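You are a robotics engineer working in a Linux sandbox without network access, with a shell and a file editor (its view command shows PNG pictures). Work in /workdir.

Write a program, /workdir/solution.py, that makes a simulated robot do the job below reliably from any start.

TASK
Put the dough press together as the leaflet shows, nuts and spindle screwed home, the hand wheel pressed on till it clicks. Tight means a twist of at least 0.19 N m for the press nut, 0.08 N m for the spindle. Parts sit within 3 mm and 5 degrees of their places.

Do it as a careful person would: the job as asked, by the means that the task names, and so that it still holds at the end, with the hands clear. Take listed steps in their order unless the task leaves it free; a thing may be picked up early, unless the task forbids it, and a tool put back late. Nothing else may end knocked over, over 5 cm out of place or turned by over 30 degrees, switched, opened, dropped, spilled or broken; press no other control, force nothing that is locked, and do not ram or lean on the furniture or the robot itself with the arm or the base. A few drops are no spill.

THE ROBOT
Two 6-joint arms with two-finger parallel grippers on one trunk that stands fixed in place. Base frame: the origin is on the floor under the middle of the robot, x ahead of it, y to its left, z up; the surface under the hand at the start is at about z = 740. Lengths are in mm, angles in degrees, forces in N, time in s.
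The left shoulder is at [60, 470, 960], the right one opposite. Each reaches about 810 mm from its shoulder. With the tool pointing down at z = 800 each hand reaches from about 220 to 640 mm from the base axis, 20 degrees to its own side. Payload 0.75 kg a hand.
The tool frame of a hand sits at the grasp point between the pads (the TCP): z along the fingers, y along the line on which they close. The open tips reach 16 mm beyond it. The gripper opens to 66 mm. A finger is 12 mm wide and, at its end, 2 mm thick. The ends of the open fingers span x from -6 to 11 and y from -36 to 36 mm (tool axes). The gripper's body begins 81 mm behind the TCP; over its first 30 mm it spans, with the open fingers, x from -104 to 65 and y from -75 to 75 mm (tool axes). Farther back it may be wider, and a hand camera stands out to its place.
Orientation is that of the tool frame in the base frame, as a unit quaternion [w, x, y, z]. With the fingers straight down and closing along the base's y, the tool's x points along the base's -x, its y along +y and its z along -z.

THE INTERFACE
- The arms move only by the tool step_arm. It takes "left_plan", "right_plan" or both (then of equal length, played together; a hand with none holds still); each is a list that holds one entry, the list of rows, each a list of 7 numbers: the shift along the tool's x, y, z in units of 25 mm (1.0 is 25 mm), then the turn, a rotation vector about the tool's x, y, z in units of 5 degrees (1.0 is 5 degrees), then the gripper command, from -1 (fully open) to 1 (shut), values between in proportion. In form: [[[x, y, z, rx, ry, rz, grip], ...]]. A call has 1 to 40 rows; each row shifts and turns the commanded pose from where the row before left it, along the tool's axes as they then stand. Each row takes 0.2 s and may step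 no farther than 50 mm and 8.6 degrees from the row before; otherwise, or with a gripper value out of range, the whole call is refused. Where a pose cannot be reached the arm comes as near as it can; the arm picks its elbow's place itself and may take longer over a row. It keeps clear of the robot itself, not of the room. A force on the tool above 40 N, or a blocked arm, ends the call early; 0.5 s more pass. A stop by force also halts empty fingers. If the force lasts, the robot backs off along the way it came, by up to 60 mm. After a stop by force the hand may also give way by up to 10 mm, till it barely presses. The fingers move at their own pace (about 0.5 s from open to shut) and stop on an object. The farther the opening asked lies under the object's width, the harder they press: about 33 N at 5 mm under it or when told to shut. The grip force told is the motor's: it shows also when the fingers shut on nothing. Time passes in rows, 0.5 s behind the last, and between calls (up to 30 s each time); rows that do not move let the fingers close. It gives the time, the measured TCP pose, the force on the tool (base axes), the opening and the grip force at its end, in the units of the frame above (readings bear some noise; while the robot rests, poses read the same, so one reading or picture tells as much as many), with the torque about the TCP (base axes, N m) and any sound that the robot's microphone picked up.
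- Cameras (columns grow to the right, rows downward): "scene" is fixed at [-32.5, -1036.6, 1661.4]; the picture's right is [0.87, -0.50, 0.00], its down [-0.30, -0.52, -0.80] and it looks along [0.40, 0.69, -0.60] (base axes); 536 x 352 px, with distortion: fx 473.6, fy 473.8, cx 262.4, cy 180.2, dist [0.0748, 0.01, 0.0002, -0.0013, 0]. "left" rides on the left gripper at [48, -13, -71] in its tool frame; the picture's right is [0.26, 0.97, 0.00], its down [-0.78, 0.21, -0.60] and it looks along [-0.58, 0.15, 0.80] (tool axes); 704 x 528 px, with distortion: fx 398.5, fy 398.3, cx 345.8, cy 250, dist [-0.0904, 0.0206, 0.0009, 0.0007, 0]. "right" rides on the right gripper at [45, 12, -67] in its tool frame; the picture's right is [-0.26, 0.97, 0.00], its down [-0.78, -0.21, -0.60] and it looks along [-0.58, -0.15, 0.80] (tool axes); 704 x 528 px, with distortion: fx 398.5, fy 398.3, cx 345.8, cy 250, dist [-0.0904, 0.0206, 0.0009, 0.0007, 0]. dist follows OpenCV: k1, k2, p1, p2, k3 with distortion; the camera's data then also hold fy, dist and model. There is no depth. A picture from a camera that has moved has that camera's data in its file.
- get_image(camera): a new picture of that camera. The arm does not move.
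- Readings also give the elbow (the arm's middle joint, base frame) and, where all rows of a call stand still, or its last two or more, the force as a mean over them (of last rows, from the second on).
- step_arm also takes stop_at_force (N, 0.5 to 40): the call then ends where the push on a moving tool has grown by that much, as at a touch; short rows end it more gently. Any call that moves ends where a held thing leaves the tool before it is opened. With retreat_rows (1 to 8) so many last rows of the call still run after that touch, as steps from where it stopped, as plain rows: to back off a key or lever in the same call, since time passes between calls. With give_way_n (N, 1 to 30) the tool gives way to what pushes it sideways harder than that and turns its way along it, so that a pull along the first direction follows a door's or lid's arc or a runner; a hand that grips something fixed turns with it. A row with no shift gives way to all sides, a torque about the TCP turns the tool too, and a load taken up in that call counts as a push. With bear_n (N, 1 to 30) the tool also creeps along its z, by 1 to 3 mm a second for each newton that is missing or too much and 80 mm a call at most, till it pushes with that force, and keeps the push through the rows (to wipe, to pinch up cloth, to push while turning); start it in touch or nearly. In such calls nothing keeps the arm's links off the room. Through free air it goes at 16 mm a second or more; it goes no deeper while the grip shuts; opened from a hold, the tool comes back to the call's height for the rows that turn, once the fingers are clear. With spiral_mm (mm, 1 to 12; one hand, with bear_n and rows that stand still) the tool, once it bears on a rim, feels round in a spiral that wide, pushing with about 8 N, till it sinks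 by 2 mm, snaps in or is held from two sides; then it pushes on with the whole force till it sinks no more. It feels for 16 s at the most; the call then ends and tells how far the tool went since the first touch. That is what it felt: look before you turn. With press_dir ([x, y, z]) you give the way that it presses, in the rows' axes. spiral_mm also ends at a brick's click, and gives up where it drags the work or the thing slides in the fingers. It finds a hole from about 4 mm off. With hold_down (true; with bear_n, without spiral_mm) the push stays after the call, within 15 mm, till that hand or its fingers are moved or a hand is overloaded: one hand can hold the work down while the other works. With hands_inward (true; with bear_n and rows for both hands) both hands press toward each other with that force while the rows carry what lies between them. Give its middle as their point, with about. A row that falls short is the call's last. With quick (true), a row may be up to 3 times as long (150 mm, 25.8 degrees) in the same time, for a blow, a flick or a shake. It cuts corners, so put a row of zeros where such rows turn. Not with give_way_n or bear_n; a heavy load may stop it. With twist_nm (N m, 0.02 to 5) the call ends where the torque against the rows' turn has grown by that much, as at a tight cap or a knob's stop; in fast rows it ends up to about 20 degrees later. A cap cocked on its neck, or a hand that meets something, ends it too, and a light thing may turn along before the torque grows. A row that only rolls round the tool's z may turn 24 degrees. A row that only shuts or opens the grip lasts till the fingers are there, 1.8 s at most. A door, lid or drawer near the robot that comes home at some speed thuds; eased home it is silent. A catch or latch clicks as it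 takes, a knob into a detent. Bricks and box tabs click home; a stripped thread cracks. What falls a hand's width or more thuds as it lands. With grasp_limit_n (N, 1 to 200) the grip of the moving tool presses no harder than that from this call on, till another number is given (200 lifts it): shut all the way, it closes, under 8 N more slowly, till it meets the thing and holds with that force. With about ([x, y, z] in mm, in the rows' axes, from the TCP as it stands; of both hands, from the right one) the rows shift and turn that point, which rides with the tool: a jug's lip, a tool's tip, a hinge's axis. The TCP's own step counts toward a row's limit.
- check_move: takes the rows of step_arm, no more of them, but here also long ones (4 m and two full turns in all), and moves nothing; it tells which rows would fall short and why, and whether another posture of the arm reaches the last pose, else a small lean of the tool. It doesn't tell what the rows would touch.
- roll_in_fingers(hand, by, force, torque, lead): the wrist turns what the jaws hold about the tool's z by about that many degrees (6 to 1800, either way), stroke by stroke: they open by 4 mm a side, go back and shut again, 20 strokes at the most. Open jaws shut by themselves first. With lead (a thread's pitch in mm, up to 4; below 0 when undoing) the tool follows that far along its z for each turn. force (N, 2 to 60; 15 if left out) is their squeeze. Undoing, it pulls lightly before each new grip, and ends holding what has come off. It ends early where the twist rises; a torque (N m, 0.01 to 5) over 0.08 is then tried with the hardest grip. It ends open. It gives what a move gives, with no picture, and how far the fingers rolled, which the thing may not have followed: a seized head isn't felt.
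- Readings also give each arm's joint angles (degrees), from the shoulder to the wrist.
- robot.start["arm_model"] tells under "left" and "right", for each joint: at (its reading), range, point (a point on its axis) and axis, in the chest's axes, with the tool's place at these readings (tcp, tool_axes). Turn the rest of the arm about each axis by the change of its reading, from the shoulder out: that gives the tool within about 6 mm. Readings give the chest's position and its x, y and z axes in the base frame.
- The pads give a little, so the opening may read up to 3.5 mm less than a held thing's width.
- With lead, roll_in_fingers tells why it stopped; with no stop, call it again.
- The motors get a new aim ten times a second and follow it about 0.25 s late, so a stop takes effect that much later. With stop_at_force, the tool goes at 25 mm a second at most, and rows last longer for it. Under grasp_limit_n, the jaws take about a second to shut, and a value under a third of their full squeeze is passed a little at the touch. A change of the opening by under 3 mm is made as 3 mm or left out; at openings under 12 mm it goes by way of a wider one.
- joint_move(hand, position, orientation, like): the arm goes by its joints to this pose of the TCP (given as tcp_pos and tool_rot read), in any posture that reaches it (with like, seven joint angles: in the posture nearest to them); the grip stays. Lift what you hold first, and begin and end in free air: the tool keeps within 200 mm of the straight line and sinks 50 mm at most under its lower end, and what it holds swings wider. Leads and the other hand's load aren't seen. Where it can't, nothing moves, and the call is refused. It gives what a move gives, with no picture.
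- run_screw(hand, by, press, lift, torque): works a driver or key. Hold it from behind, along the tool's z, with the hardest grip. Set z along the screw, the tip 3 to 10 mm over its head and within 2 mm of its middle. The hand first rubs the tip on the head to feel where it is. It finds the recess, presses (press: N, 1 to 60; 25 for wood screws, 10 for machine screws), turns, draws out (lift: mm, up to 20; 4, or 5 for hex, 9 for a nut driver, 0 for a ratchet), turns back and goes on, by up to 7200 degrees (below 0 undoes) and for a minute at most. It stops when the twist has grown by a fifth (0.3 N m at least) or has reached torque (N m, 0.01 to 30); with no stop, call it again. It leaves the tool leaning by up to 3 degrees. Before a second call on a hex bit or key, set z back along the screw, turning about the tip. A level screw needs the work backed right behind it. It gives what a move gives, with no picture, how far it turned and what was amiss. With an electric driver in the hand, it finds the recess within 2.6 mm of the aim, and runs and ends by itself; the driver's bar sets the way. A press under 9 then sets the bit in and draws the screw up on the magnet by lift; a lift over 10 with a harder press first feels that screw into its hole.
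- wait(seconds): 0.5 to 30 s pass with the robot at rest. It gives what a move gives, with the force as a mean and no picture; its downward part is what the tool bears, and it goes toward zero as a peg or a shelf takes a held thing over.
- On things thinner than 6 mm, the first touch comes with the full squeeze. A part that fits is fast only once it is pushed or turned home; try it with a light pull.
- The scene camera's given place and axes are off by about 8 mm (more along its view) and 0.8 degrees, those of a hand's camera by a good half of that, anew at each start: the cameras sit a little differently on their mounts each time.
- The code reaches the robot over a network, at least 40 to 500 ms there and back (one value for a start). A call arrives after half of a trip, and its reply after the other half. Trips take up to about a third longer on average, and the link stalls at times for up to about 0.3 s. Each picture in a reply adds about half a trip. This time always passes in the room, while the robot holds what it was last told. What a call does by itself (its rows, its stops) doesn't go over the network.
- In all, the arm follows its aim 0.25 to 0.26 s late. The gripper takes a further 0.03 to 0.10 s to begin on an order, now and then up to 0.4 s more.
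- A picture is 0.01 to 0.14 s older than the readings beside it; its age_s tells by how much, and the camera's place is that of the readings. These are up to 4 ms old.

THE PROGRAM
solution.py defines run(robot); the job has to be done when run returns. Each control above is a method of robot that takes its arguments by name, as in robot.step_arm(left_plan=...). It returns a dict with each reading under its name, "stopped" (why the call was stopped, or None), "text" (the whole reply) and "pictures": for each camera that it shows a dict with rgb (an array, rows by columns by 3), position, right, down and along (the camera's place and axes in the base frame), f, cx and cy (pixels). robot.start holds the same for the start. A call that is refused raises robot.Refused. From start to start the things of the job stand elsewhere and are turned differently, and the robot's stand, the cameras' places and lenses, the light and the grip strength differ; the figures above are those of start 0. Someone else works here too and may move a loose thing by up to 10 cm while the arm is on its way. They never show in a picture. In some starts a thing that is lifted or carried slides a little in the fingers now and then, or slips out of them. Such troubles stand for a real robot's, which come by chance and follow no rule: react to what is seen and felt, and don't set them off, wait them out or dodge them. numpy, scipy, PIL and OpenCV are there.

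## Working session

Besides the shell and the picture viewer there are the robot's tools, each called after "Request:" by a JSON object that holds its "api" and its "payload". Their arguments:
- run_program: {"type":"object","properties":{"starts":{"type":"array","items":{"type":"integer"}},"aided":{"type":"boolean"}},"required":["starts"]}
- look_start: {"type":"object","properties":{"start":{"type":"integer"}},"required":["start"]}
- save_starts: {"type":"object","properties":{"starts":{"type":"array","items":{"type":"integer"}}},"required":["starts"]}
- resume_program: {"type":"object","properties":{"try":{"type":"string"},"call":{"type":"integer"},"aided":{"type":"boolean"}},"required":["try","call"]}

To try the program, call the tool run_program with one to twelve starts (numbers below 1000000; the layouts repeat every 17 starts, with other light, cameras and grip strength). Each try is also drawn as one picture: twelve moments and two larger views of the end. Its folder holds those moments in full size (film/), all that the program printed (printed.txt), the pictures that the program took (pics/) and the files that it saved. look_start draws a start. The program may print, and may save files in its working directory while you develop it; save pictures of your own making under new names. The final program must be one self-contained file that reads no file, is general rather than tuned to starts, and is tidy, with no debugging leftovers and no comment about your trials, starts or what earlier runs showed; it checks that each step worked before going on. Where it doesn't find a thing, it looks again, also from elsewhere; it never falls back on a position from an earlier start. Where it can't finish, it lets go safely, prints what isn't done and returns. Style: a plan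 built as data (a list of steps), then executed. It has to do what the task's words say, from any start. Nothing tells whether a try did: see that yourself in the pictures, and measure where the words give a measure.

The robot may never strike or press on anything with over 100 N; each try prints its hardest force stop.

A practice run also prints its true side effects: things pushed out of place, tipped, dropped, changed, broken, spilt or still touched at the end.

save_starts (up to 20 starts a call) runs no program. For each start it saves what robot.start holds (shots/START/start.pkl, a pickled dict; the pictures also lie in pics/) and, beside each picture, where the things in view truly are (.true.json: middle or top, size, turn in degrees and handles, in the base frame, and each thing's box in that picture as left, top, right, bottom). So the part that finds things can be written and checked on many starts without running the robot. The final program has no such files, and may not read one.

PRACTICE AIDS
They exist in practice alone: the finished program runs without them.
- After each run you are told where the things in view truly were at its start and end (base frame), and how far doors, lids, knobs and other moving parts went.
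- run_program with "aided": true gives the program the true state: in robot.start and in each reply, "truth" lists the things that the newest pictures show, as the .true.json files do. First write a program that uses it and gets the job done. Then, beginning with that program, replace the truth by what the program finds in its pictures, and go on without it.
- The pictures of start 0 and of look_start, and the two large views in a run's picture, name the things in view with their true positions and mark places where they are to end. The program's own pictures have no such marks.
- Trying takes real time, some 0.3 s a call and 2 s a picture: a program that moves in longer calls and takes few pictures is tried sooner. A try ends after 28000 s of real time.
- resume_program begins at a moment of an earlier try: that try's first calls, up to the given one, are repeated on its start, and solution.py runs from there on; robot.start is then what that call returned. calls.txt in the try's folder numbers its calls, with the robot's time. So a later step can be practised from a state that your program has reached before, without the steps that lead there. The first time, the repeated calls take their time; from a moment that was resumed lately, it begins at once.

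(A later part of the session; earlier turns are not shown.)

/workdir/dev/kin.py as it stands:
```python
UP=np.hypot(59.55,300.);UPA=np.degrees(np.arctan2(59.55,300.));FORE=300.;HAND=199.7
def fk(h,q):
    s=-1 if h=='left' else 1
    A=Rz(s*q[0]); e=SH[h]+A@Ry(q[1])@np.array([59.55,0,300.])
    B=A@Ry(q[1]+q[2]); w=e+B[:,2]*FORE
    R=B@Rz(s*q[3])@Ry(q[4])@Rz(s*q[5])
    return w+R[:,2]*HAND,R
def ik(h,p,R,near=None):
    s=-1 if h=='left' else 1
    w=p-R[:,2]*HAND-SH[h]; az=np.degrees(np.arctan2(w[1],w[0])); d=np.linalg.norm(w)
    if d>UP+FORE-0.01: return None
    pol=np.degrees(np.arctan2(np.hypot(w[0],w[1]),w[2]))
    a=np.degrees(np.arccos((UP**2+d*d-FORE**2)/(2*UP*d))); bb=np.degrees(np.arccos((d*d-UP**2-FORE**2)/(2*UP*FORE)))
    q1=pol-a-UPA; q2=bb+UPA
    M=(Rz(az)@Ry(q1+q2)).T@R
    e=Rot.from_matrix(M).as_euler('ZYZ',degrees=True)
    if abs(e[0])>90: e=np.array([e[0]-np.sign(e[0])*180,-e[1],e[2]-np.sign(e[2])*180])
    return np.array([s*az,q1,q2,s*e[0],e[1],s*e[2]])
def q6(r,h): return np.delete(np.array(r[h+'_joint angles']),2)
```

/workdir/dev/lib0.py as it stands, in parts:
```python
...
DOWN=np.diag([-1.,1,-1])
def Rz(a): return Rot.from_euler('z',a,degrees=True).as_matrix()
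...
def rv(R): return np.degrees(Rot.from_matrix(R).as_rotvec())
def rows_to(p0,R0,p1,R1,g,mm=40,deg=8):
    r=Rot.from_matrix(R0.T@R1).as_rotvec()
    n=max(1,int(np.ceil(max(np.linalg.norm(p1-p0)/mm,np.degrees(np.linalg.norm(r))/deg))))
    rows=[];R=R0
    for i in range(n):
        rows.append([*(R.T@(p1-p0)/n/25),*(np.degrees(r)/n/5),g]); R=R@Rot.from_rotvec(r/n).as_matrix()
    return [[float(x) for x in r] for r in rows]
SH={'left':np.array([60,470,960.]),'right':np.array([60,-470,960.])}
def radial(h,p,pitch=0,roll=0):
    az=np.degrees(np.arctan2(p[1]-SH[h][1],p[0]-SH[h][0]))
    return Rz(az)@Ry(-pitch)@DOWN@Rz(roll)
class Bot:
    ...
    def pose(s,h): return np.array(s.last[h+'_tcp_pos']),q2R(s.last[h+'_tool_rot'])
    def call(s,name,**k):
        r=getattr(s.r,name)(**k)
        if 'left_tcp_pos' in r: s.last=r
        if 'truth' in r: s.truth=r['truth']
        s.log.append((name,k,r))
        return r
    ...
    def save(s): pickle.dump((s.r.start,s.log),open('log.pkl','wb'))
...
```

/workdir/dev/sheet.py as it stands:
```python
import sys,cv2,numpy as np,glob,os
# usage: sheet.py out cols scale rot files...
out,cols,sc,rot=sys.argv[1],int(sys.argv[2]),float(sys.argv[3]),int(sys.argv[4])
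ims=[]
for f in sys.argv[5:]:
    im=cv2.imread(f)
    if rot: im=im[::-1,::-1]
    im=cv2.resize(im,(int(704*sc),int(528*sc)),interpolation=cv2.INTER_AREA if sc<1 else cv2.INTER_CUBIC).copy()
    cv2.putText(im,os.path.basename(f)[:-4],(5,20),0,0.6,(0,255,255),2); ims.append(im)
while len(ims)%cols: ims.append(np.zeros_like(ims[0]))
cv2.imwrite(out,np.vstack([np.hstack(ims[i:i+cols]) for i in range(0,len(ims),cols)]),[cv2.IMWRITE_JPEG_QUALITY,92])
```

```bash
cd /workdir; cut -c1-200 runs/005_start3/printed.txt | sed 's/left cmd \[[^]]*\]//'; F=$(ls runs/005_start3/pics/*.png | tail -n +4 ); python3 dev/sheet.py dev/v.jpg 3 0.7 1 $F
```

```text
 q-cmd [-0.35 -0.62  0.48  0.51 -0.09 -0.51] F [-10.8, 7.6, -2.1] [-0.22, -0.12, -0.03] None
0 3  q-cmd [-0.03 -0.45  0.15  0.36  0.25 -0.24] F [-7.8, 6.5, -2.1] [-0.2, -0.14, 0.03] None
0 2.5  q-cmd [ 0.17 -0.4   0.11  0.25  0.28 -0.03] F [-10.0, 8.7, 0.3] [-0.14, -0.04, 0.06] None
0 2  q-cmd [ 0.11 -0.43  0.19  0.39  0.08 -0.18] F [-7.6, 7.1, -0.9] [-0.06, 0.02, 0.03] None
0 1.5  q-cmd [ 0.09 -0.38  0.08  0.32  0.18 -0.16] F [-7.8, 5.0, 1.7] [0.08, 0.2, 0.03] None
0 1  q-cmd [ 0.14 -0.34  0.07  0.38  0.15 -0.27] F [-5.1, 2.8, 1.3] [0.12, 0.25, 0.05] None
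0 0  q-cmd [ 0.12 -0.34  0.06  0.31  0.09 -0.17] F [0.4, 0.0, 2.8] [0.12, 0.28, -0.02] None
0 -1  q-cmd [-0.05 -0.35  0.08  0.57  0.04 -0.4 ] F [-3.3, 2.6, 0.2] [0.09, -0.08, -0.01] None
0 -3  q-cmd [ 0.02 -0.29  0.06  0.64  0.05 -0.43] F [1.8, -0.5, 3.0] [0.07, 0.25, 0.01] None
0 0  q-cmd [-0.05 -0.33  0.12  0.6   0.05 -0.14] F [-1.1, 1.6, -0.8] [-0.21, -0.11, 0.01] None
0 0.3  q-cmd [-0.31 -0.28  0.11  0.53  0.17 -0.28] F [-1.7, 1.4, 1.1] [0.13, 0.17, 0.03] None
0 0.6  q-cmd [-0.25 -0.27  0.1   0.49  0.15 -0.27] F [-4.6, 4.4, -0.2] [-0.1, -0.05, -0.02] None
1 3  q-cmd [ 0.31 -0.52  0.1   0.4   0.21 -0.11] F [-8.2, 5.3, 0.5] [-0.09, -0.18, -0.02] None
1 2.5  q-cmd [ 0.1   0.13  0.09  0.51  0.29 -0.36] F [-6.7, 4.6, -0.2] [0.13, 0.01, -0.02] None
1 2  q-cmd [0.11 0.61 0.04 0.4  0.14 0.06] F [5.8, -3.4, -1.4] [0.07, 0.26, 0.02] None
1 1.5  q-cmd [ 0.12  1.12 -0.02  0.4   0.19  0.07] F [1.2, -0.8, -4.6] [-0.17, -0.19, 0.04] None
1 1  q-cmd [ 0.12  1.47 -0.01  0.4   0.33  0.07] F [1.1, -1.2, -7.3] [-0.05, -0.27, 0.0] None
1 0  q-cmd [ 0.07  0.97  0.05  0.39  0.21 -0.01] F [10.8, -8.0, -3.1] [0.25, 0.08, -0.03] None
1 -1  q-cmd [ 0.06  1.14 -0.05  0.37  0.3   0.  ] F [9.8, -8.1, -2.7] [0.07, 0.31, 0.01] None
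1 -3  q-cmd [ 0.1   1.2  -0.11  0.28  0.15  0.01] F [10.3, -7.2, -1.6] [0.0, 0.23, 0.05] None
1 0  q-cmd [-0.03 -0.34 -0.08  0.45  0.19 -0.27] F [-4.8, 4.0, 1.1] [0.09, -0.04, -0.02] None
1 0.3  q-cmd [-0.09 -0.52 -0.02  0.55 -0.12 -0.38] F [-2.0, 0.9, 4.1] [0.21, 0.18, 0.02] None
1 0.6  q-cmd [-0.04 -0.15 -0.08  0.52  0.35 -0.31] F [-11.8, 8.2, -1.4] [-0.21, -0.22, -0.01] None
2 3  q-cmd [-0.09  0.44 -0.41  0.61 -0.17 -0.35] F [7.2, -5.8, 0.2] [-0.07, -0.1, -0.01] None
2 2.5  q-cmd [-0.06  0.5   0.16  0.56 -0.04 -0.41] F [-3.4, 2.1, -2.7] [-0.05, -0.29, -0.03] None
2 2  q-cmd [-0.13  0.46  0.4   0.62  0.01 -0.5 ] F [-5.7, 3.5, -2.8] [0.07, 0.23, 0.06] None
2 1.5  q-cmd [-0.13  0.49  0.14  0.59  0.26 -0.51] F [-1.2, 0.1, -1.7] [0.07, 0.19, 0.05] None
2 1  q-cmd [-0.13  0.54  0.17  0.64  0.43 -0.53] F [-3.7, 2.7, -3.0] [-0.04, -0.03, 0.03] None
2 0  q-cmd [-0.17  0.46  0.83  0.67 -0.24 -0.63] F [-0.5, 0.3, -3.2] [0.07, 0.27, -0.01] None
2 -1  q-cmd [-0.12  0.42  1.06  0.52 -0.23 -0.51] F [-0.2, 0.6, -3.8] [0.04, 0.32, 0.02] None
2 -3  q-cmd [-0.1   0.49  0.57  0.47  0.15 -0.42] F [1.0, -0.9, -2.9] [0.21, 0.17, -0.03] None
2 0  q-cmd [-0.11  0.47 -0.28  0.36 -0.02 -0.53] F [7.2, -4.6, -0.3] [-0.18, -0.05, 0.03] None
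2 0.3  q-cmd [-0.15  0.46  0.05  0.48 -0.31 -0.63] F [10.4, -6.4, 1.5] [0.07, 0.29, 0.04] None
2 0.6  q-cmd [-0.12  0.41 -0.12  0.35 -0.25 -0.07] F [1.8, -1.4, 0.2] [-0.14, -0.13, 0.04] None
3 3  q-cmd [-0.16  0.43  0.4   0.3  -0.17 -0.3 ] F [2.0, -1.9, -1.8] [0.15, -0.05, -0.03] None
3 2.5  q-cmd [-0.12  0.45  0.34  0.66 -0.1  -0.08] F [0.6, -0.3, -2.6] [-0.15, -0.08, 0.04] None
3 2  q-cmd [-0.17  0.42  0.34  0.63 -0.14 -0.38] F [2.6, -2.5, -1.9] [-0.04, 0.14, 0.04] None
3 1.5  q-cmd [-0.09  0.41  0.36  0.71 -0.18 -0.26] F [-4.5, 2.5, -3.0] [-0.28, -0.19, 0.07] None
3 1  q-cmd [-0.11  0.4   0.34  0.8  -0.14 -0.21] F [2.4, -2.0, -2.4] [-0.1, -0.01, 0.06] None
3 0  q-cmd [-0.14  0.4   0.31  0.93  0.02 -0.34] F [-3.4, 2.8, -2.4] [-0.2, -0.1, 0.03] None
3 -1  q-cmd [-0.1   0.41  0.18  0.86  0.19 -0.09] F [-7.8, 5.1, -3.1] [-0.27, -0.14, 0.04] None
3 -3  q-cmd [-0.1   0.43  0.09  0.96  0.08 -0.23] F [-3.5, 2.8, -2.1] [-0.14, 0.02, 0.08] None
3 0  q-cmd [-0.    0.34  0.25  0.14 -0.14 -0.12] F [-1.2, 0.4, -0.9] [0.16, 0.1, -0.02] None
3 0.3  q-cmd [ 0.03  0.43  0.03 -0.01  0.08 -0.  ] F [-2.5, 2.7, -3.0] [-0.03, -0.21, -0.05] None
3 0.6  q-cmd [ 0.08  0.35  0.15  0.13  0.15 -0.14] F [-7.1, 4.6, -2.7] [-0.07, -0.33, -0.06] None
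4 3  q-cmd [ 0.05  0.4   0.05  0.44 -0.19 -0.11] F [0.5, -0.1, -2.0] [-0.23, -0.1, 0.03] None
4 2.5  q-cmd [ 0.04  0.34  0.13  0.44  0.29 -0.12] F [-3.8, 3.2, -1.9] [-0.17, -0.05, 0.04] None
4 2  q-cmd [ 0.03  0.33  0.08  0.4   0.39 -0.  ] F [-0.4, -0.5, -1.3] [0.13, 0.29, 0.02] None
4 1.5  q-cmd [0.08 0.34 0.07 0.37 0.4  0.06] F [-0.1, 0.4, -1.2] [0.12, 0.27, 0.02] None
4 1  q-cmd [ 0.02  0.36  0.02  0.51  0.54 -0.06] F [-2.3, 1.3, -0.1] [0.08, 0.22, 0.01] None
4 0  q-cmd [0.04 0.32 0.06 0.44 0.22 0.05] F [3.8, -1.7, 1.0] [0.15, 0.23, -0.01] None
4 -1  q-cmd [0.07 0.32 0.13 0.37 0.22 0.08] F [2.1, -0.7, -0.7] [0.08, 0.31, 0.02] None
4 -3  q-cmd [ 0.05  0.28  0.19  0.43  0.01 -0.05] F [5.4, -4.2, 1.5] [0.21, 0.18, -0.03] None
4 0  q-cmd [ 0.05  0.29  0.19  0.47 -0.59 -0.1 ] F [4.1, -2.2, -1.6] [-0.19, -0.22, 0.02] None
4 0.3  q-cmd [ 0.04  0.38  0.02  0.41 -0.2  -0.04] F [0.7, -0.8, -2.3] [-0.2, -0.19, 0.05] None
4 0.6  q-cmd [ 0.08  0.32  0.12  0.44 -0.07 -0.02] F [-7.2, 4.2, -3.6] [-0.2, -0.18, 0.06] None
5 3  q-cmd [ 0.07  0.34  0.02  0.42  0.43 -0.51] F [-4.4, 3.7, -1.2] [0.07, 0.26, -0.01] None
5 2.5  q-cmd [0.07 0.3  0.08 0.38 0.3  0.01] F [-4.2, 3.5, -1.1] [0.14, 0.26, 0.0] None
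5 2  q-cmd [0.03 0.35 0.03 0.39 0.3  0.36] F [2.9, -1.6, -0.5] [0.07, 0.34, 0.07] None
5 1.5  q-cmd [ 0.07  0.29  0.08  0.46  0.2  -0.33] F [-3.3, 1.9, -1.9] [-0.02, -0.22, -0.02] None
5 1  q-cmd [ 0.07  0.33 -0.    0.43  0.13  0.04] F [6.9, -5.0, 0.5] [0.07, 0.29, 0.03] None
5 0  q-cmd [ 0.05  0.36 -0.05  0.43 -0.06  0.18] F [8.0, -5.7, 1.0] [0.13, 0.29, 0.05] None
5 -1  q-cmd [0.11 0.23 0.14 0.35 0.17 0.21] F [-6.2, 4.8, -2.4] [-0.09, -0.31, -0.03] None
5 -3  q-cmd [0.09 0.29 0.04 0.39 0.15 0.11] F [-0.1, -0.8, 0.6] [0.2, 0.16, -0.05] None
5 0  q-cmd [-0.05  0.32 -0.04  0.42  0.11 -0.5 ] F [-0.4, -1.3, -0.2] [0.04, 0.02, 0.01] None
5 0.3  q-cmd [-0.09  0.3   0.01  0.54  0.05 -0.67] F [-1.7, 0.9, -0.6] [0.06, 0.13, -0.03] None
5 0.6  q-cmd [-0.05  0.24  0.1   0.47 -0.09 -0.65] F [-0.2, 0.4, -0.6] [0.14, 0.08, -0.04] None
```

View /workdir/dev/v.jpg

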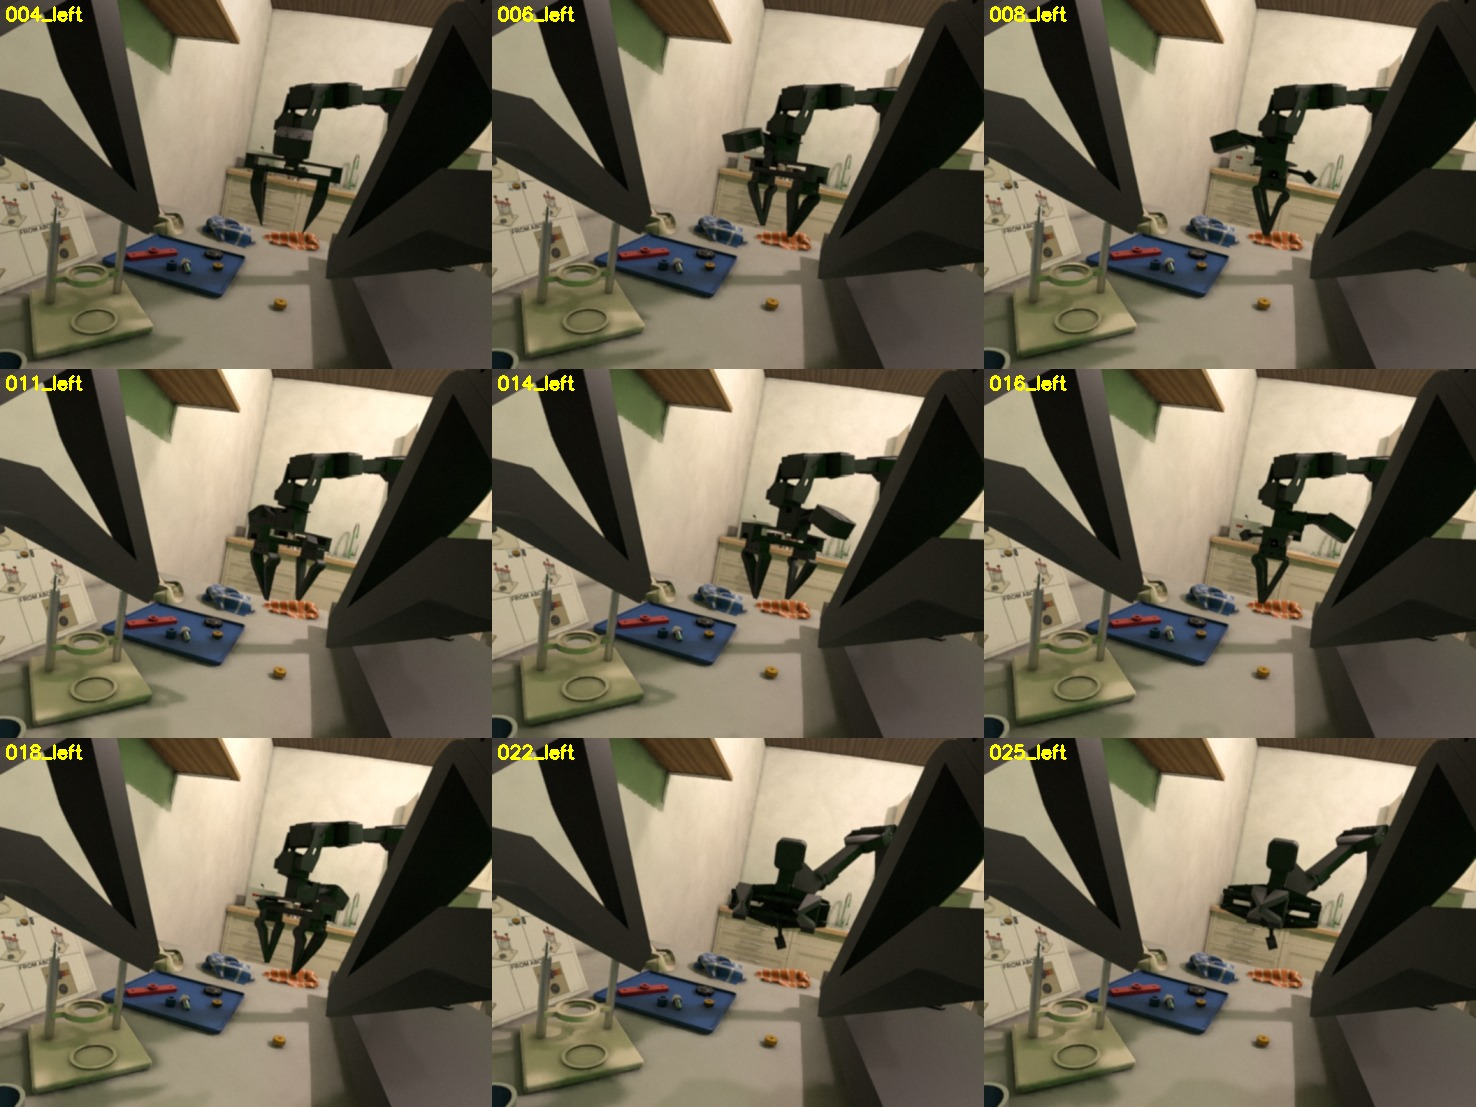

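```bash
cd /workdir; cat > dev/crop.py <<'E'
import sys,cv2,numpy as np
# crop.py out cols size  file:cx:cy:half ...   (coords in original picture, shown upright (rotated 180) unless NOROT)
import os
out,cols,size=sys.argv[1],int(sys.argv[2]),int(sys.argv[3])
ims=[]
for a in sys.argv[4:]:
    f,cx,cy,hf=a.split(':');cx,cy,hf=int(cx),int(cy),int(hf)
    im=cv2.imread(f); s=size/(2*hf)
    M=np.array([[s,0,-(cx-hf)*s],[0,s,-(cy-hf)*s]],float)
    c=cv2.warpAffine(im,M,(size,size),flags=cv2.INTER_CUBIC)
    g=float(os.environ.get('G',1)); c=(255*(c/255.)**g).astype(np.uint8)
    if os.environ.get('GRID'):
        st=int(os.environ['GRID'])
        for u in range((cx-hf)//st*st+st,cx+hf,st):
            x=int((u-cx+hf)*s); cv2.line(c,(x,0),(x,8),(0,255,255),1); cv2.putText(c,str(u),(x-12,20),0,0.4,(0,255,255),1)
        for u in range((cy-hf)//st*st+st,cy+hf,st):
            x=int((u-cy+hf)*s); cv2.line(c,(0,x),(8,x),(0,255,255),1); cv2.putText(c,str(u),(10,x+4),0,0.4,(0,255,255),1)
    else: c=c[::-1,::-1].copy()
    ims.append(c)
while len(ims)%cols: ims.append(np.zeros_like(ims[0]))
cv2.imwrite(out,np.vstack([np.hstack(ims[i:i+cols]) for i in range(0,len(ims),cols)]),[cv2.IMWRITE_JPEG_QUALITY,92])
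E
P=runs/004_start7/pics; GRID=40 python3 dev/crop.py dev/v.jpg 2 800 $P/035_left.png:315:205:210 $P/065_right.png:380:190:190
```

```text
(no output)
```

View /workdir/dev/v.jpg

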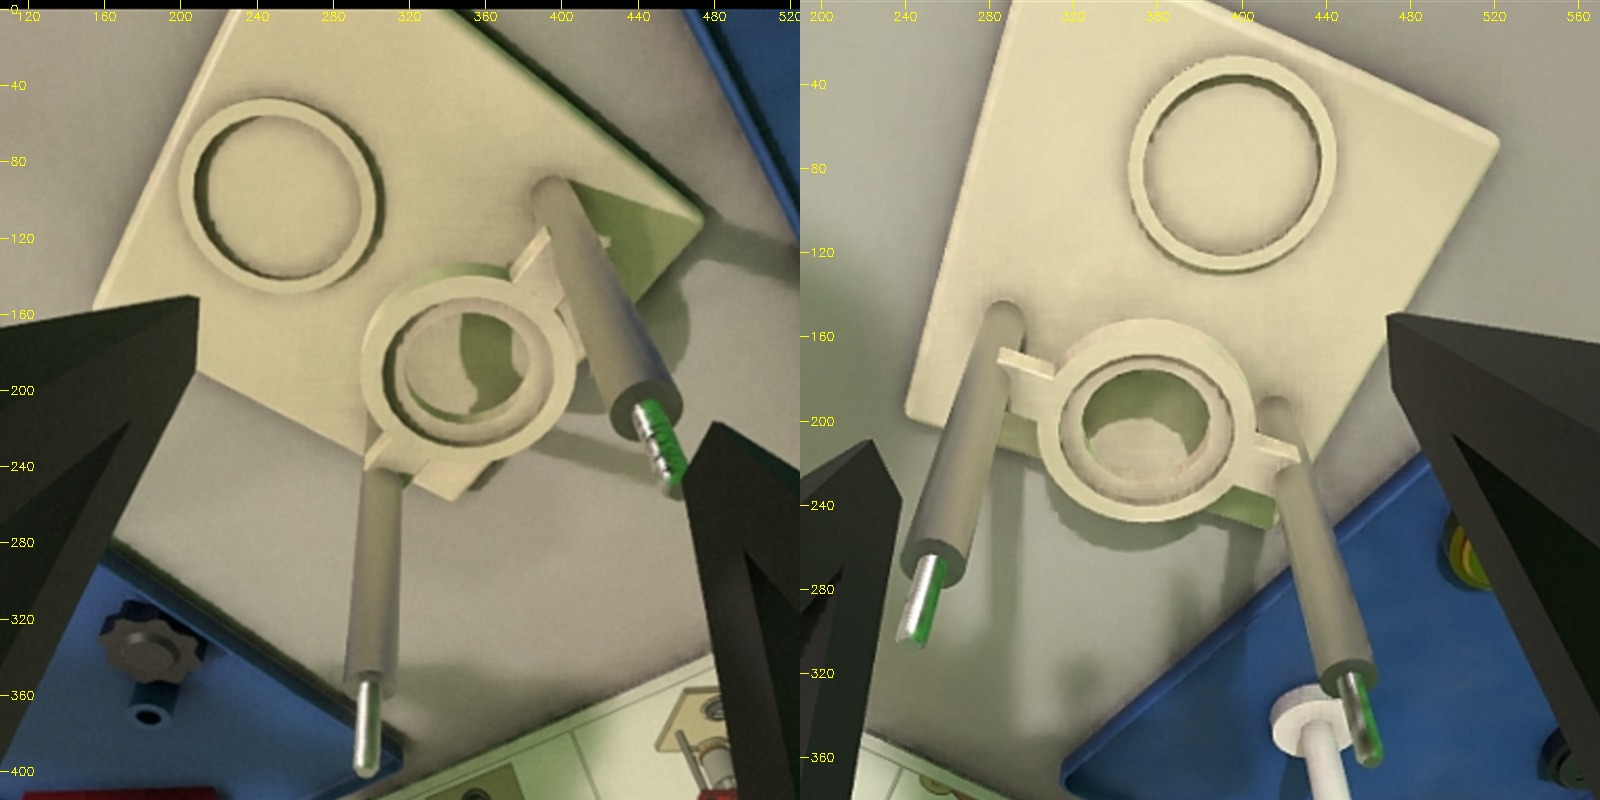

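```bash
cd /workdir; cat > dev/vis.py <<'E'
def frame(R=np.eye(3), p=(0, 0, 0)):
    T = np.eye(4); T[:3, :3] = R; T[:3, 3] = p
    return T
def inv(T): return frame(T[:3, :3].T, -T[:3, :3].T @ T[:3, 3])
def apply(T, P): return np.asarray(P, float) @ T[:3, :3].T + T[:3, 3]
def nudge(x): return frame(Rot.from_rotvec(x[3:], degrees=True).as_matrix(), x[:3])
def gap(A, B):
    D = inv(A) @ B
    return np.r_[D[:3, 3], rv(D[:3, :3])]

class View:
    def __init__(s, pic):
        s.rgb = np.ascontiguousarray(pic['rgb'])
        s.h, s.w = s.rgb.shape[:2]
        s.f = np.array([pic['f'], pic.get('fy', pic['f'])]); s.c = np.array([pic['cx'], pic['cy']])
        s.k = np.asarray(pic.get('dist', np.zeros(5)), float)
        U, _, V = np.linalg.svd(np.c_[pic['right'], pic['down'], pic['along']])
        s.T = frame(U @ V, pic['position'])
        s.tone = cv2.GaussianBlur(np.log(s.rgb.astype(np.float32) + 20), (0, 0), 0.7)
        s.free = np.ones((s.h, s.w), bool)
    def project(s, P):
        n = P[..., :2] / np.maximum(P[..., 2:], 1e-3)
        x, y = n[..., 0], n[..., 1]; r2 = np.minimum(x * x + y * y, 3)
        g = 1 + r2 * (s.k[0] + r2 * (s.k[1] + r2 * s.k[4]))
        d = np.stack([x * g + 2 * s.k[2] * x * y + s.k[3] * (r2 + 2 * x * x), y * g + 2 * s.k[3] * x * y + s.k[2] * (r2 + 2 * y * y)], -1)
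        return d * s.f + s.c
    def rays(s, uv):
        K = np.array([[s.f[0], 0, s.c[0]], [0, s.f[1], s.c[1]], [0, 0, 1]])
        n = cv2.undistortPoints(np.asarray(uv, float).reshape(-1, 1, 2), K, s.k).reshape(-1, 2)
        return np.c_[n, np.ones(len(n))]
    def inside(s, uv, m=4):
        ok = (uv[..., 0] > m) & (uv[..., 0] < s.w - 1 - m) & (uv[..., 1] > m) & (uv[..., 1] < s.h - 1 - m)
        i = np.where(ok[..., None], uv, 0).round().astype(int)
        return ok & s.free[i[..., 1], i[..., 0]]

def sample(img, uv):
    sh = uv.shape[:-1]
    m = uv.reshape(sh[0], -1, 2).astype(np.float32)
    return cv2.remap(img, m[..., 0], m[..., 1], cv2.INTER_LINEAR, borderMode=cv2.BORDER_REPLICATE).reshape(*sh, -1)

class Tube:
    """Upright tube; edges names which lines count: T/B outer top/bottom, t/b inner ones, S sides."""
    def __init__(s, r, z0, z1, hole=0, at=(0, 0), edges='TBStb', n=48):
        s.r, s.z0, s.z1, s.hole, s.at, s.edges, s.n = r, z0, z1, hole, np.array(at, float), edges, n
    def lines(s, eye):
        a = (np.arange(s.n) + 0.5) * 2 * np.pi / s.n; c = np.c_[np.cos(a), np.sin(a)]
        for key, r, z in (('T', s.r, s.z1), ('B', s.r, s.z0), ('t', s.hole, s.z1), ('b', s.hole, s.z0)):
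            if key in s.edges and r > 0:
                yield np.c_[s.at + r * c, np.full(s.n, z)], np.c_[-c[:, 1], c[:, 0], np.zeros(s.n)]
        if 'S' in s.edges:
            d = eye[:2] - s.at; m = max(2, int(round(abs(s.z1 - s.z0) / 3 + 0.13)))
            m = getattr(s, 'm', m)
            for side in (-1, 1):
                b = np.arctan2(d[1], d[0]) + side * np.arccos(min(1, s.r / max(np.hypot(*d), 1e-6)))
                z = s.z0 + (np.arange(m) + 0.5) / m * (s.z1 - s.z0)
                yield np.c_[np.tile(s.at + s.r * np.array([np.cos(b), np.sin(b)]), (m, 1)), z], np.tile([0., 0, 1], (m, 1))
    def depth(s, P, D, grow):
        dz = np.where(abs(D[:, 2]) < 1e-9, 1e-9, D[:, 2])
        za, zb = (s.z0 - grow - P[:, 2]) / dz, (s.z1 + grow - P[:, 2]) / dz
        lo, hi = np.maximum(np.minimum(za, zb), 0), np.minimum(np.maximum(za, zb), 1)
        o = P[:, :2] - s.at; A = np.maximum((D[:, :2] ** 2).sum(1), 1e-12); B = (o * D[:, :2]).sum(1); C = (o * o).sum(1)
        def within(r):
            h = np.sqrt(np.maximum(B * B - A * (C - r * r), 0))
            return np.maximum(np.minimum(hi, (h - B) / A) - np.maximum(lo, (-h - B) / A), 0)
        return within(s.r + grow) - (within(s.hole - grow) if s.hole > max(grow, 0) else 0)

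class Box:
    """Upright box; edges: T/B top/bottom, S upright ones, x/y keeps only the level ones along that axis."""
    def __init__(s, lo, hi, edges='TBS', n=(20, 20, 2), trim=0.04):
        s.lo, s.hi, s.edges, s.n, s.trim = np.array(lo, float), np.array(hi, float), edges, n, trim
    def lines(s, eye):
        for ax in range(3):
            if (ax == 2 and 'S' not in s.edges) or (ax < 2 and 'yx'[ax] in s.edges): continue
            u, v = [k for k in range(3) if k != ax]
            for a in (s.lo, s.hi):
                for b, key in ((s.lo, 'B'), (s.hi, 'T')):
                    if ax < 2 and key not in s.edges: continue
                    t = s.trim + (1 - 2 * s.trim) * (np.arange(s.n[ax]) + 0.5) / s.n[ax]
                    P = np.zeros((len(t), 3)); P[:, ax] = s.lo[ax] + t * (s.hi[ax] - s.lo[ax]); P[:, u] = a[u]; P[:, v] = b[v]
                    yield P, np.tile(np.eye(3)[ax], (len(t), 1))
    def depth(s, P, D, grow):
        D = np.where(abs(D) < 1e-9, 1e-9, D); a, b = (s.lo - grow - P) / D, (s.hi + grow - P) / D
        return np.maximum(np.minimum(np.maximum(a, b).min(1), 1) - np.maximum(np.minimum(a, b).max(1), 0), 0)

def hidden(model, P, eye, grow=-0.15):
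    D = eye - P
    return sum(b.depth(P, D, grow) for b in model) > 1e-5
def outline(model, eye):
    L = [l for b in model for l in b.lines(eye)]
    return np.vstack([l[0] for l in L]), np.vstack([l[1] for l in L]), np.concatenate([np.full(len(l[0]), i) for i, l in enumerate(L)])
def seen_edges(view, model, T, others=()):
    eye = inv(T)[:3, 3]; P, D, ids = outline(model, eye)
    C = apply(T, P); uv = view.project(C)
    ok = (C[:, 2] > 15) & view.inside(uv)
    ok[ok] = ~hidden(model, P[ok], eye)
    for m, To in others:
        Ti = inv(To); ok[ok] = ~hidden(m, apply(Ti, C[ok]), Ti[:3, 3], 1.0)
    t = view.project(apply(T, P + 0.2 * D)) - uv; t /= np.maximum(np.linalg.norm(t, axis=1, keepdims=True), 1e-9)
    return P, uv, np.c_[t[:, 1], -t[:, 0]], ok, ids
def find_edges(view, uv, n, reach, floor=0.012):
    """Offset along n of the best colour edge near each point, and its strength."""
    s = np.arange(-reach - 1.5, reach + 1.6, 0.5); t = np.c_[-n[:, 1], n[:, 0]]
    prof = sum(sample(view.tone, uv[:, None] + s[None, :, None] * n[:, None] + k * t[:, None]) for k in (-1.5, 0, 1.5)) / 3
    g = np.sqrt(((prof[:, 2:] - prof[:, :-2]) ** 2).mean(2)); s = s[1:-1]
    peak = (g[:, 1:-1] >= g[:, :-2]) & (g[:, 1:-1] > g[:, 2:]) & (g[:, 1:-1] > floor)
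    mid = g[:, 1:-1]
    score = peak * mid / (mid + 0.06) * np.exp(-0.5 * (s[1:-1] / (0.6 * reach + 0.3)) ** 2)
    j = score.argmax(1); i = np.arange(len(j)); a, b, c = g[i, j], g[i, j + 1], g[i, j + 2]
    off = s[j + 1] + 0.25 * (a - c) / np.minimum(a - 2 * b + c, -1e-9)
    ok = score[i, j] > 0
    return np.where(ok, off, 0), np.where(ok, b, 0)
def draw(view, items, sc=2, box=None):
    im = cv2.resize(view.rgb[:, :, ::-1], None, fx=sc, fy=sc, interpolation=cv2.INTER_CUBIC)
    for k, (m, T) in enumerate(items):
        P, uv, n, ok, _ = seen_edges(view, m, T, items[:k] + items[k + 1:])
        for p in (uv[ok] + 0.5) * sc - 0.5: cv2.circle(im, tuple((p * 16).round().astype(int).tolist()), 16, [(0, 0, 255), (255, 0, 255), (0, 255, 0), (255, 255, 0)][k % 4], -1, cv2.LINE_AA, 4)
    if box: im = im[box[1] * sc:box[3] * sc, box[0] * sc:box[2] * sc]
    return im
def load(path):
    import json
    d = json.load(open(path[:-4] + '.json')); d['rgb'] = cv2.imread(path)[:, :, ::-1]
    return View(d)
E
cat dev/base.py dev/kin.py dev/vis.py > dev/lib0.py
cat > dev/g1.py <<'E'
from lib0 import *
from scipy.optimize import least_squares
P='/workdir/runs/004_start7/pics/'
v=[load(P+'035_left.png'),load(P+'065_right.png')]
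W=frame(Rz(-73),(406,27,740))
a=lambda x,y:(105+x/1.905,-5+y/1.905); b=lambda x,y:(190+(x-800)/2.105,y/2.105)
obs=[[('s-',a(646,410)),('t-',a(672,483)),('f-',a(553,197)),('s+',a(369,686)),('t+',a(367,768)),('c',a(468,370)),('g',a(278,195)),('k-+',a(703,218)),('k++',a(458,500))],
[('s+',b(933,563)),('t+',b(911,637)),('f+',b(1005,318)),('s-',b(1349,680)),('t-',b(1371,758)),('f-',b(1276,411)),('c',b(1146,438)),('g',b(1232,157)),('k++',b(905,413)),('k--',b(1500,140)),('k-+',b(1273,530))]]
def pts(d):
    px,py,zs,zp,zc,gy,zg=d; o={'c':(0,py,zc),'g':(0,gy,zg)}
    for n,s in (('-',-1),('+',1)):
        o['s'+n]=(s*px,py,zs);o['t'+n]=(s*px,py,166);o['f'+n]=(s*px,py,zp)
        for m,t in (('-',-1),('+',1)): o['k'+n+m]=(75*s,80*t,zp)
    return o
def res(x):
    o=pts(x[:7]);r=[]
    for i in range(2):
        T=inv(v[i].T@nudge(x[7+6*i:13+6*i]))@W
        r.append((v[i].project(apply(T,[o[n] for n,_ in obs[i]]))-np.array([p for _,p in obs[i]])).ravel())
    return np.concatenate(r+[[(x[3]-10)/3]])
r=least_squares(res,np.r_[50,35,140,10,55,-40,15,np.zeros(12)]);print(r.x,r.fun)
pickle.dump([inv(v[i].T@nudge(r.x[7+6*i:13+6*i]))@W for i in range(2)],open('/workdir/dev/g1.pkl','wb'))
E
cd dev; python3 g1.py
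```

```text
[ 50.9  31.8 143.    9.6  56.2 -44.    8.8   2.2  -3.1   0.8  -1.4   0.3   2.1   0.7   3.9 -11.2   0.3  -1.    2.4] [-1.5 -0.3  0.8  0.  -0.5 -1.1  1.1  0.5 -0.5 -0.9  1.1  2.4 -0.1 -0.7  0.7  0.1 -1.   0.1 -0.5  0.1 -0.5  0.7  0.3  0.6  0.5  0.   0.3 -0.4 -1.7  0.4  0.1
 -2.7  0.3  0.7  0.9  0.3  0.4  0.5 -0.2 -0.4 -0.1]
```

```bash
cd /workdir/dev; cat > dims.py <<'E'
from lib0 import *
from scipy.optimize import least_squares
def finger_mask(v):
    g=cv2.GaussianBlur(v.rgb,(0,0),1.5).astype(int)
    dark=((g.max(2)<75)&(g[...,2]-g[...,0]<14)).astype(np.uint8)
    dark=cv2.morphologyEx(dark,cv2.MORPH_OPEN,np.ones((9,9)))
    n,l,st,_=cv2.connectedComponentsWithStats(dark)
    m=np.isin(l,[i for i in range(1,n) if st[i,4]>15000])
    v.free=cv2.dilate(m.astype(np.uint8),np.ones((13,13)))==0
def bundle(views,Ts,build,d0,free,reaches=(6,4,3,2,2),prior=3.0,say=True):
    d=dict(d0);Ts=list(Ts)
    for reach in reaches:
        obs=[];m=build(d)
        for v,T in zip(views,Ts):
            P,uv,n,ok,ids=seen_edges(v,m,T); off,st=find_edges(v,uv,n,reach); ok=ok&(st>0)
            obs.append((ok,uv[ok]+off[ok,None]*n[ok],n[ok],np.sqrt(st[ok]/(st[ok]+0.06)),ids[ok],inv(T)[:3,3]))
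        k=len(free)
        def res(x):
            dd=dict(d,**dict(zip(free,x[:k])));m=build(dd);r=[(x[:k]-[d0[f] for f in free])/prior]
            for i,(v,T,(ok,q,n,w,_,eye)) in enumerate(zip(views,Ts,obs)):
                T=T@nudge(x[k+6*i:k+6*i+6]);P=outline(m,eye)[0][ok]
                r.append(w*((v.project(apply(T,P))-q)*n).sum(1))
            return np.concatenate(r)
        r=least_squares(res,np.r_[[d[f] for f in free],np.zeros(6*len(views))],loss='cauchy',f_scale=0.15*reach+0.1,max_nfev=15)
        d.update(zip(free,r.x[:k]));Ts=[T@nudge(r.x[k+6*i:k+6*i+6]) for i,T in enumerate(Ts)]
    if say: print({f:round(float(d[f]),2) for f in free},'med',np.median(abs(r.fun)).round(2))
    return d,Ts
def M(t,m): t.m=m; return t
def stand(d):
    m=[Box((-d['w'],-d['l'],0),(d['w'],d['l'],d['zp']),'TB',(24,24,1),0.06),
       Tube(d['gro'],d['zp'],d['zg'],d['gri'],(0,d['gy']),'TtBb'),
       Tube(d['cro'],d['zl'],d['zc'],d['cri'],(0,d['py']),'Ttb'),
       Tube(d['cro'],d['zb'],d['zl'],d['crh'],(0,d['py']),'Btb')]
    for s in (-1,1):
        m+=[M(Tube(d['pr'],d['zp'],d['zs'],0,(s*d['px'],d['py']),'TSB',16),30),M(Tube(d['sr'],d['zs'],d['zt'],0,(s*d['px'],d['py']),'TS',8),7)]
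        x=sorted([s*32,s*d['px']]); m.append(Box((x[0],d['py']-d['aw'],d['za0']),(x[1],d['py']+d['aw'],d['za']),'TBx',(4,1,1),0.15))
    return m
SD=dict(w=75,l=80,zp=10,gro=31,zg=14,gri=27,gy=-44,cro=32,zl=51,zc=56,cri=27,py=32,zb=44,crh=21,pr=7,zs=143,px=50.5,sr=3,zt=166,aw=7,za0=44,za=51)
E
cat > g2.py <<'E'
from dims import *
P='/workdir/runs/004_start7/pics/'
vs=[load(P+f+'.png') for f in ['035_left','065_right','037_left','067_right']]
for v in vs: finger_mask(v)
Ts=pickle.load(open('g1.pkl','rb'))
Ts+=[inv(vs[2].T)@vs[0].T@Ts[0],inv(vs[3].T)@vs[1].T@Ts[1]]
d,Ts=bundle(vs,Ts,stand,SD,[],(14,10,6,4))
d,Ts=bundle(vs,Ts,stand,d,[k for k in SD if k not in('w','l','zt')],(5,4,3,3,2,2))
pickle.dump((d,Ts),open('g2.pkl','wb'))
ims=[draw(v,[(stand(d),T)],2,(110,0,530,400)) for v,T in zip(vs,Ts)]
cv2.imwrite('v.jpg',np.vstack([np.hstack(ims[:2]),np.hstack(ims[2:])]),[1,90])
W=frame(Rz(-73),(406,27,740))
for v,T in zip(vs,Ts): print(gap(v.T,W@inv(T)))
E
python3 g2.py
```

```text
{} med 0.66
{'zp': 11.77, 'gro': 31.1, 'zg': 17.58, 'gri': 26.59, 'gy': -41.79, 'cro': 33.19, 'zl': 54.81, 'zc': 58.76, 'cri': 26.55, 'py': 30.53, 'zb': 48.88, 'crh': 19.82, 'pr': 6.96, 'zs': 142.33, 'px': 50.23, 'sr': 2.77, 'aw': 7.38, 'za0': 48.25, 'za': 58.76} med 0.15
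[-1.1 -5.   3.5 -1.8  1.1  1.9]
[ 1.2  0.9 -9.4 -0.3 -1.   2.5]
[-1.  -5.3  1.5 -1.5 -0.3  2.4]
[ 1.5  1.  -9.5 -0.4 -1.1  2.5]
```

View /workdir/dev/v.jpg

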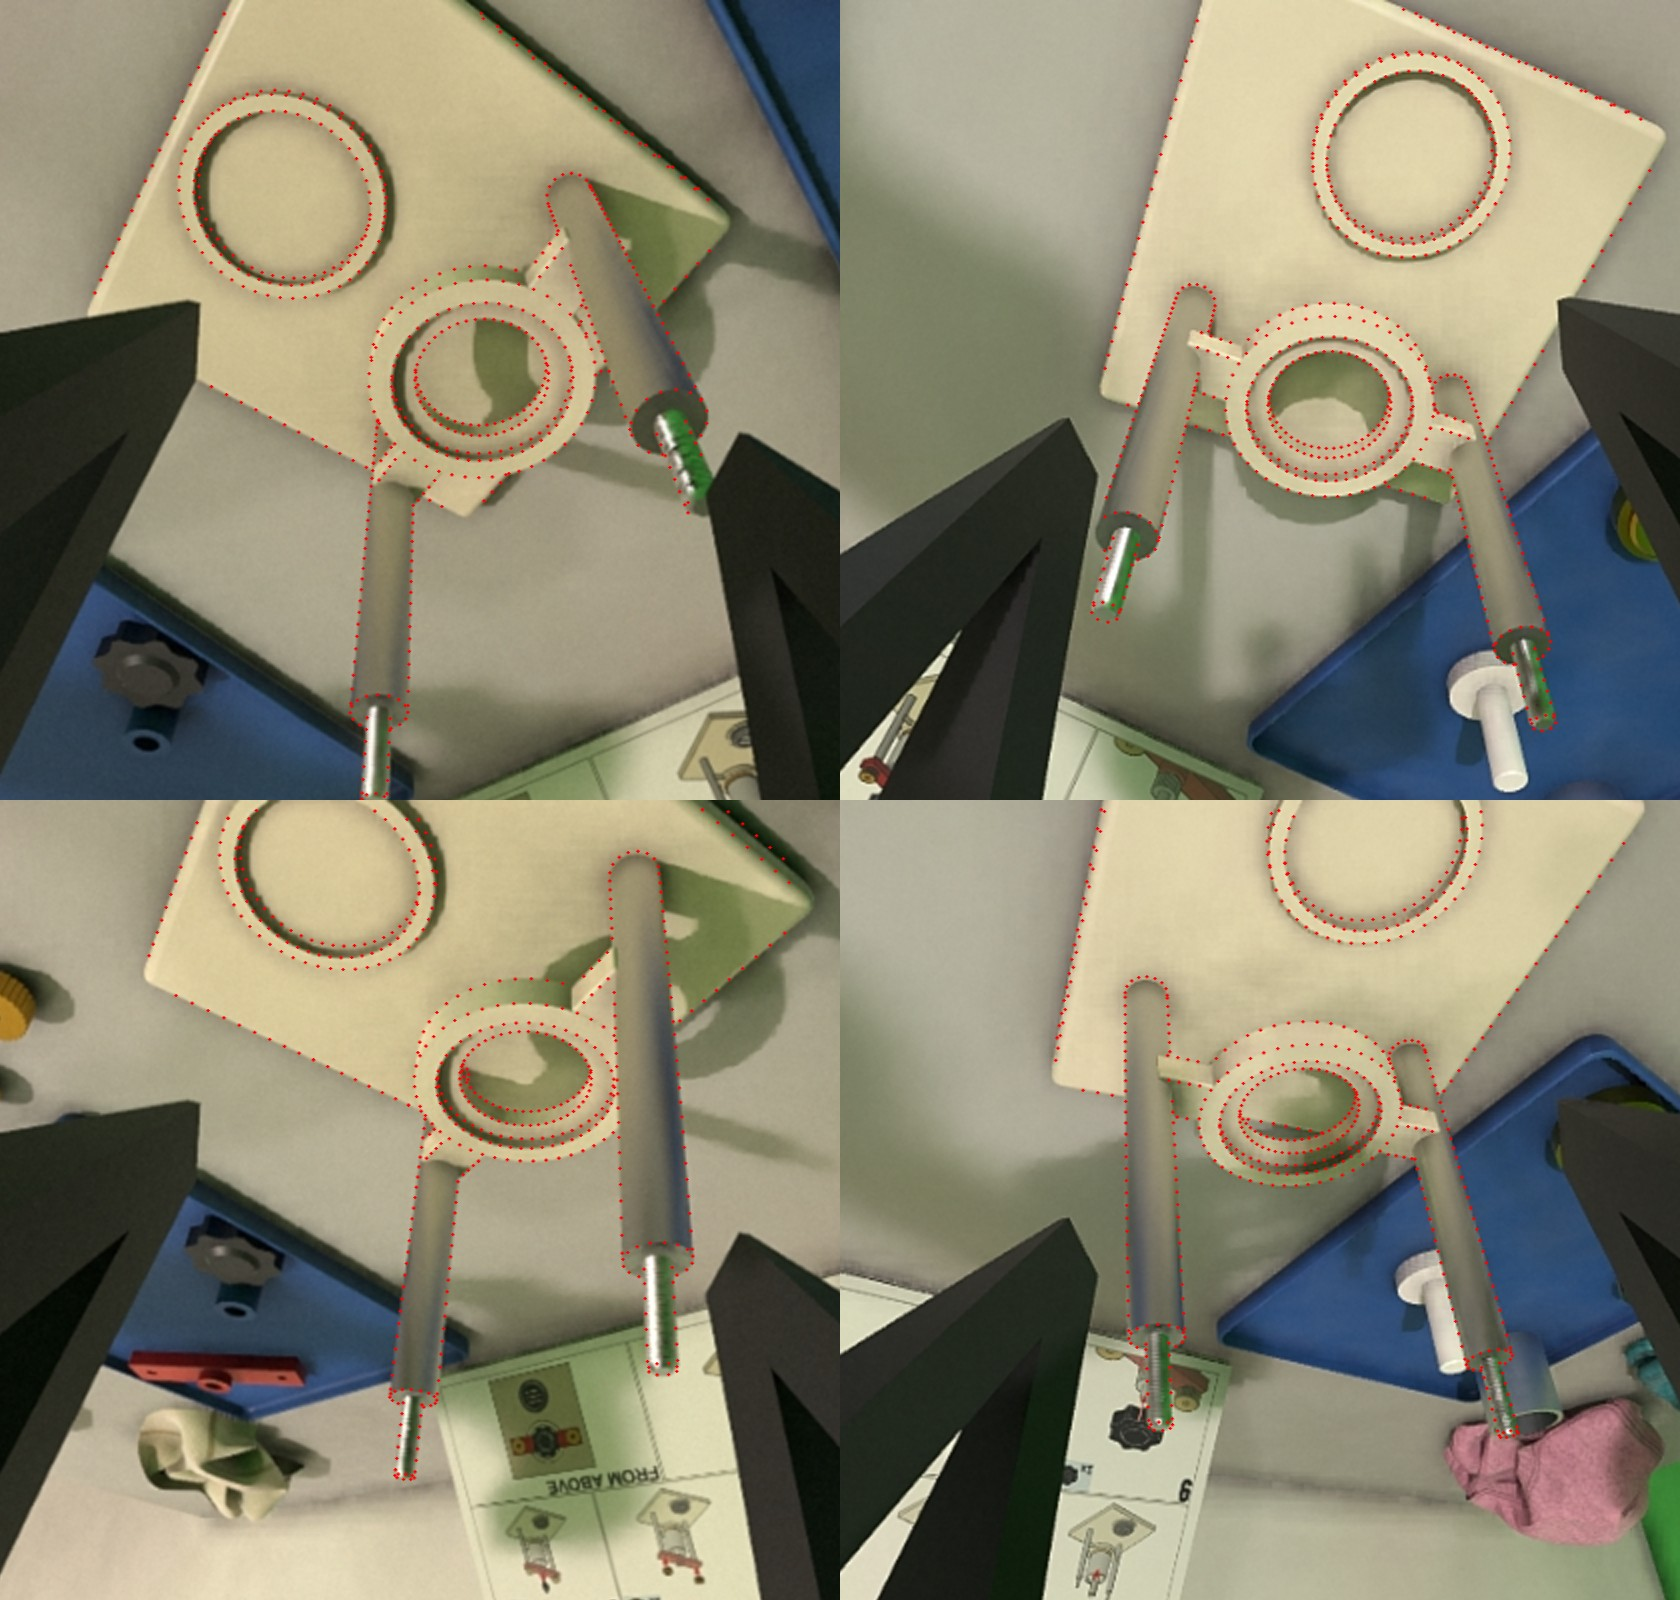

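```bash
cd /workdir; cat > dev/bot2.py <<'E'
LOG=[]
def say(*a):
    with open('log.txt','a') as f: print(*a,file=f)
class B2(Bot):
    def __init__(s,robot):
        super().__init__(robot); s.cmd={h:s.pose(h) for h in SH}; s.known={}
        s.note()
    def note(s):
        for t in s.truth or []: s.known[t['name']]=t
    def mv(s,h,p,R,g=None,hold=0,mm=40,deg=8,tag='',**k):
        if g is not None: s.g[h]=g
        g=s.g[h];p=np.array(p,float)
        rows=rows_to(*s.cmd[h],p,R,g,mm,deg)+[[0,0,0,0,0,0,g]]*hold
        for i in range(0,len(rows),40): r=s.call('step_arm',**{h+'_plan':[rows[i:i+40]]},**k)
        s.cmd[h]=(p,R); s.note(); s.rep(h,r,tag); return r
    def rep(s,h,r,tag=''):
        p,R=s.cmd[h];p1,R1=s.pose(h)
        say(len(s.log),tag,h,'cmd',p,'err',p1-p,'rot',rv(R1@R.T),r['stopped'],r['t'],'F',r[h+'_contact_force'],r[h+'_wrist_torque'],'gap',r[h+'_finger_gap'],r[h+'_gripper_force'])
        extra=[l for l in r['text'].split('\n') if not l.startswith(('t:','left_','right_','chest','left j','right j'))]
        if extra: say('    ',extra)
    def shot(s,h):
        r=s.call('get_image',camera=h); s.note(); return r['pictures'][h]
E
cat > dev/e4.py <<'E'
def run(robot):
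    b=B2(robot); t=b.known['press stand']
    W=frame(Rz(t['yaw']),(*t['centre'][:2],740))
    posts=[apply(W,(s*50,30,95)) for s in (-1,1)]
    h,P=min(((h,p) for h in SH for p in posts),key=lambda a:np.linalg.norm(a[1]-SH[a[0]]))
    o='left' if h=='right' else 'right'
    b.mv(o,[330,np.sign(SH[o][1])*350,1000],DOWN)
    R=radial(h,P,50); z=R[:,2]
    b.mv(h,P-z*90+[0,0,80],R); b.shot(h)
    b.mv(h,P-z*70,R); b.shot(h)
    b.mv(h,P+z*6,R,mm=15); b.shot(h)
    b.mv(h,P+z*6,R,1,hold=4); b.shot(h); say(b.known['press stand'])
    G=frame(R,P+z*6)
    for dp,a in [((-40,0,0),0),((-80,0,0),0),((-80,0,0),20),((-80,0,0),-20),((-80,0,15),-20),((-80,0,30),-20),((-80,0,50),-20),((-80,0,0),-20)]:
        b.mv(h,G[:3,3]+dp,Rz(a)@R,mm=6,deg=2.5,hold=3); b.shot('scene'); say(b.known['press stand'])
    b.shot(h)
    p,R=b.cmd[h]
    b.mv(h,p,R,-1,hold=3); b.mv(h,p-R[:,2]*70,R); b.shot(h)
    b.save()
E
cat dev/lib0.py dev/bot2.py dev/e4.py > solution.py
```

```text
(no output)
```

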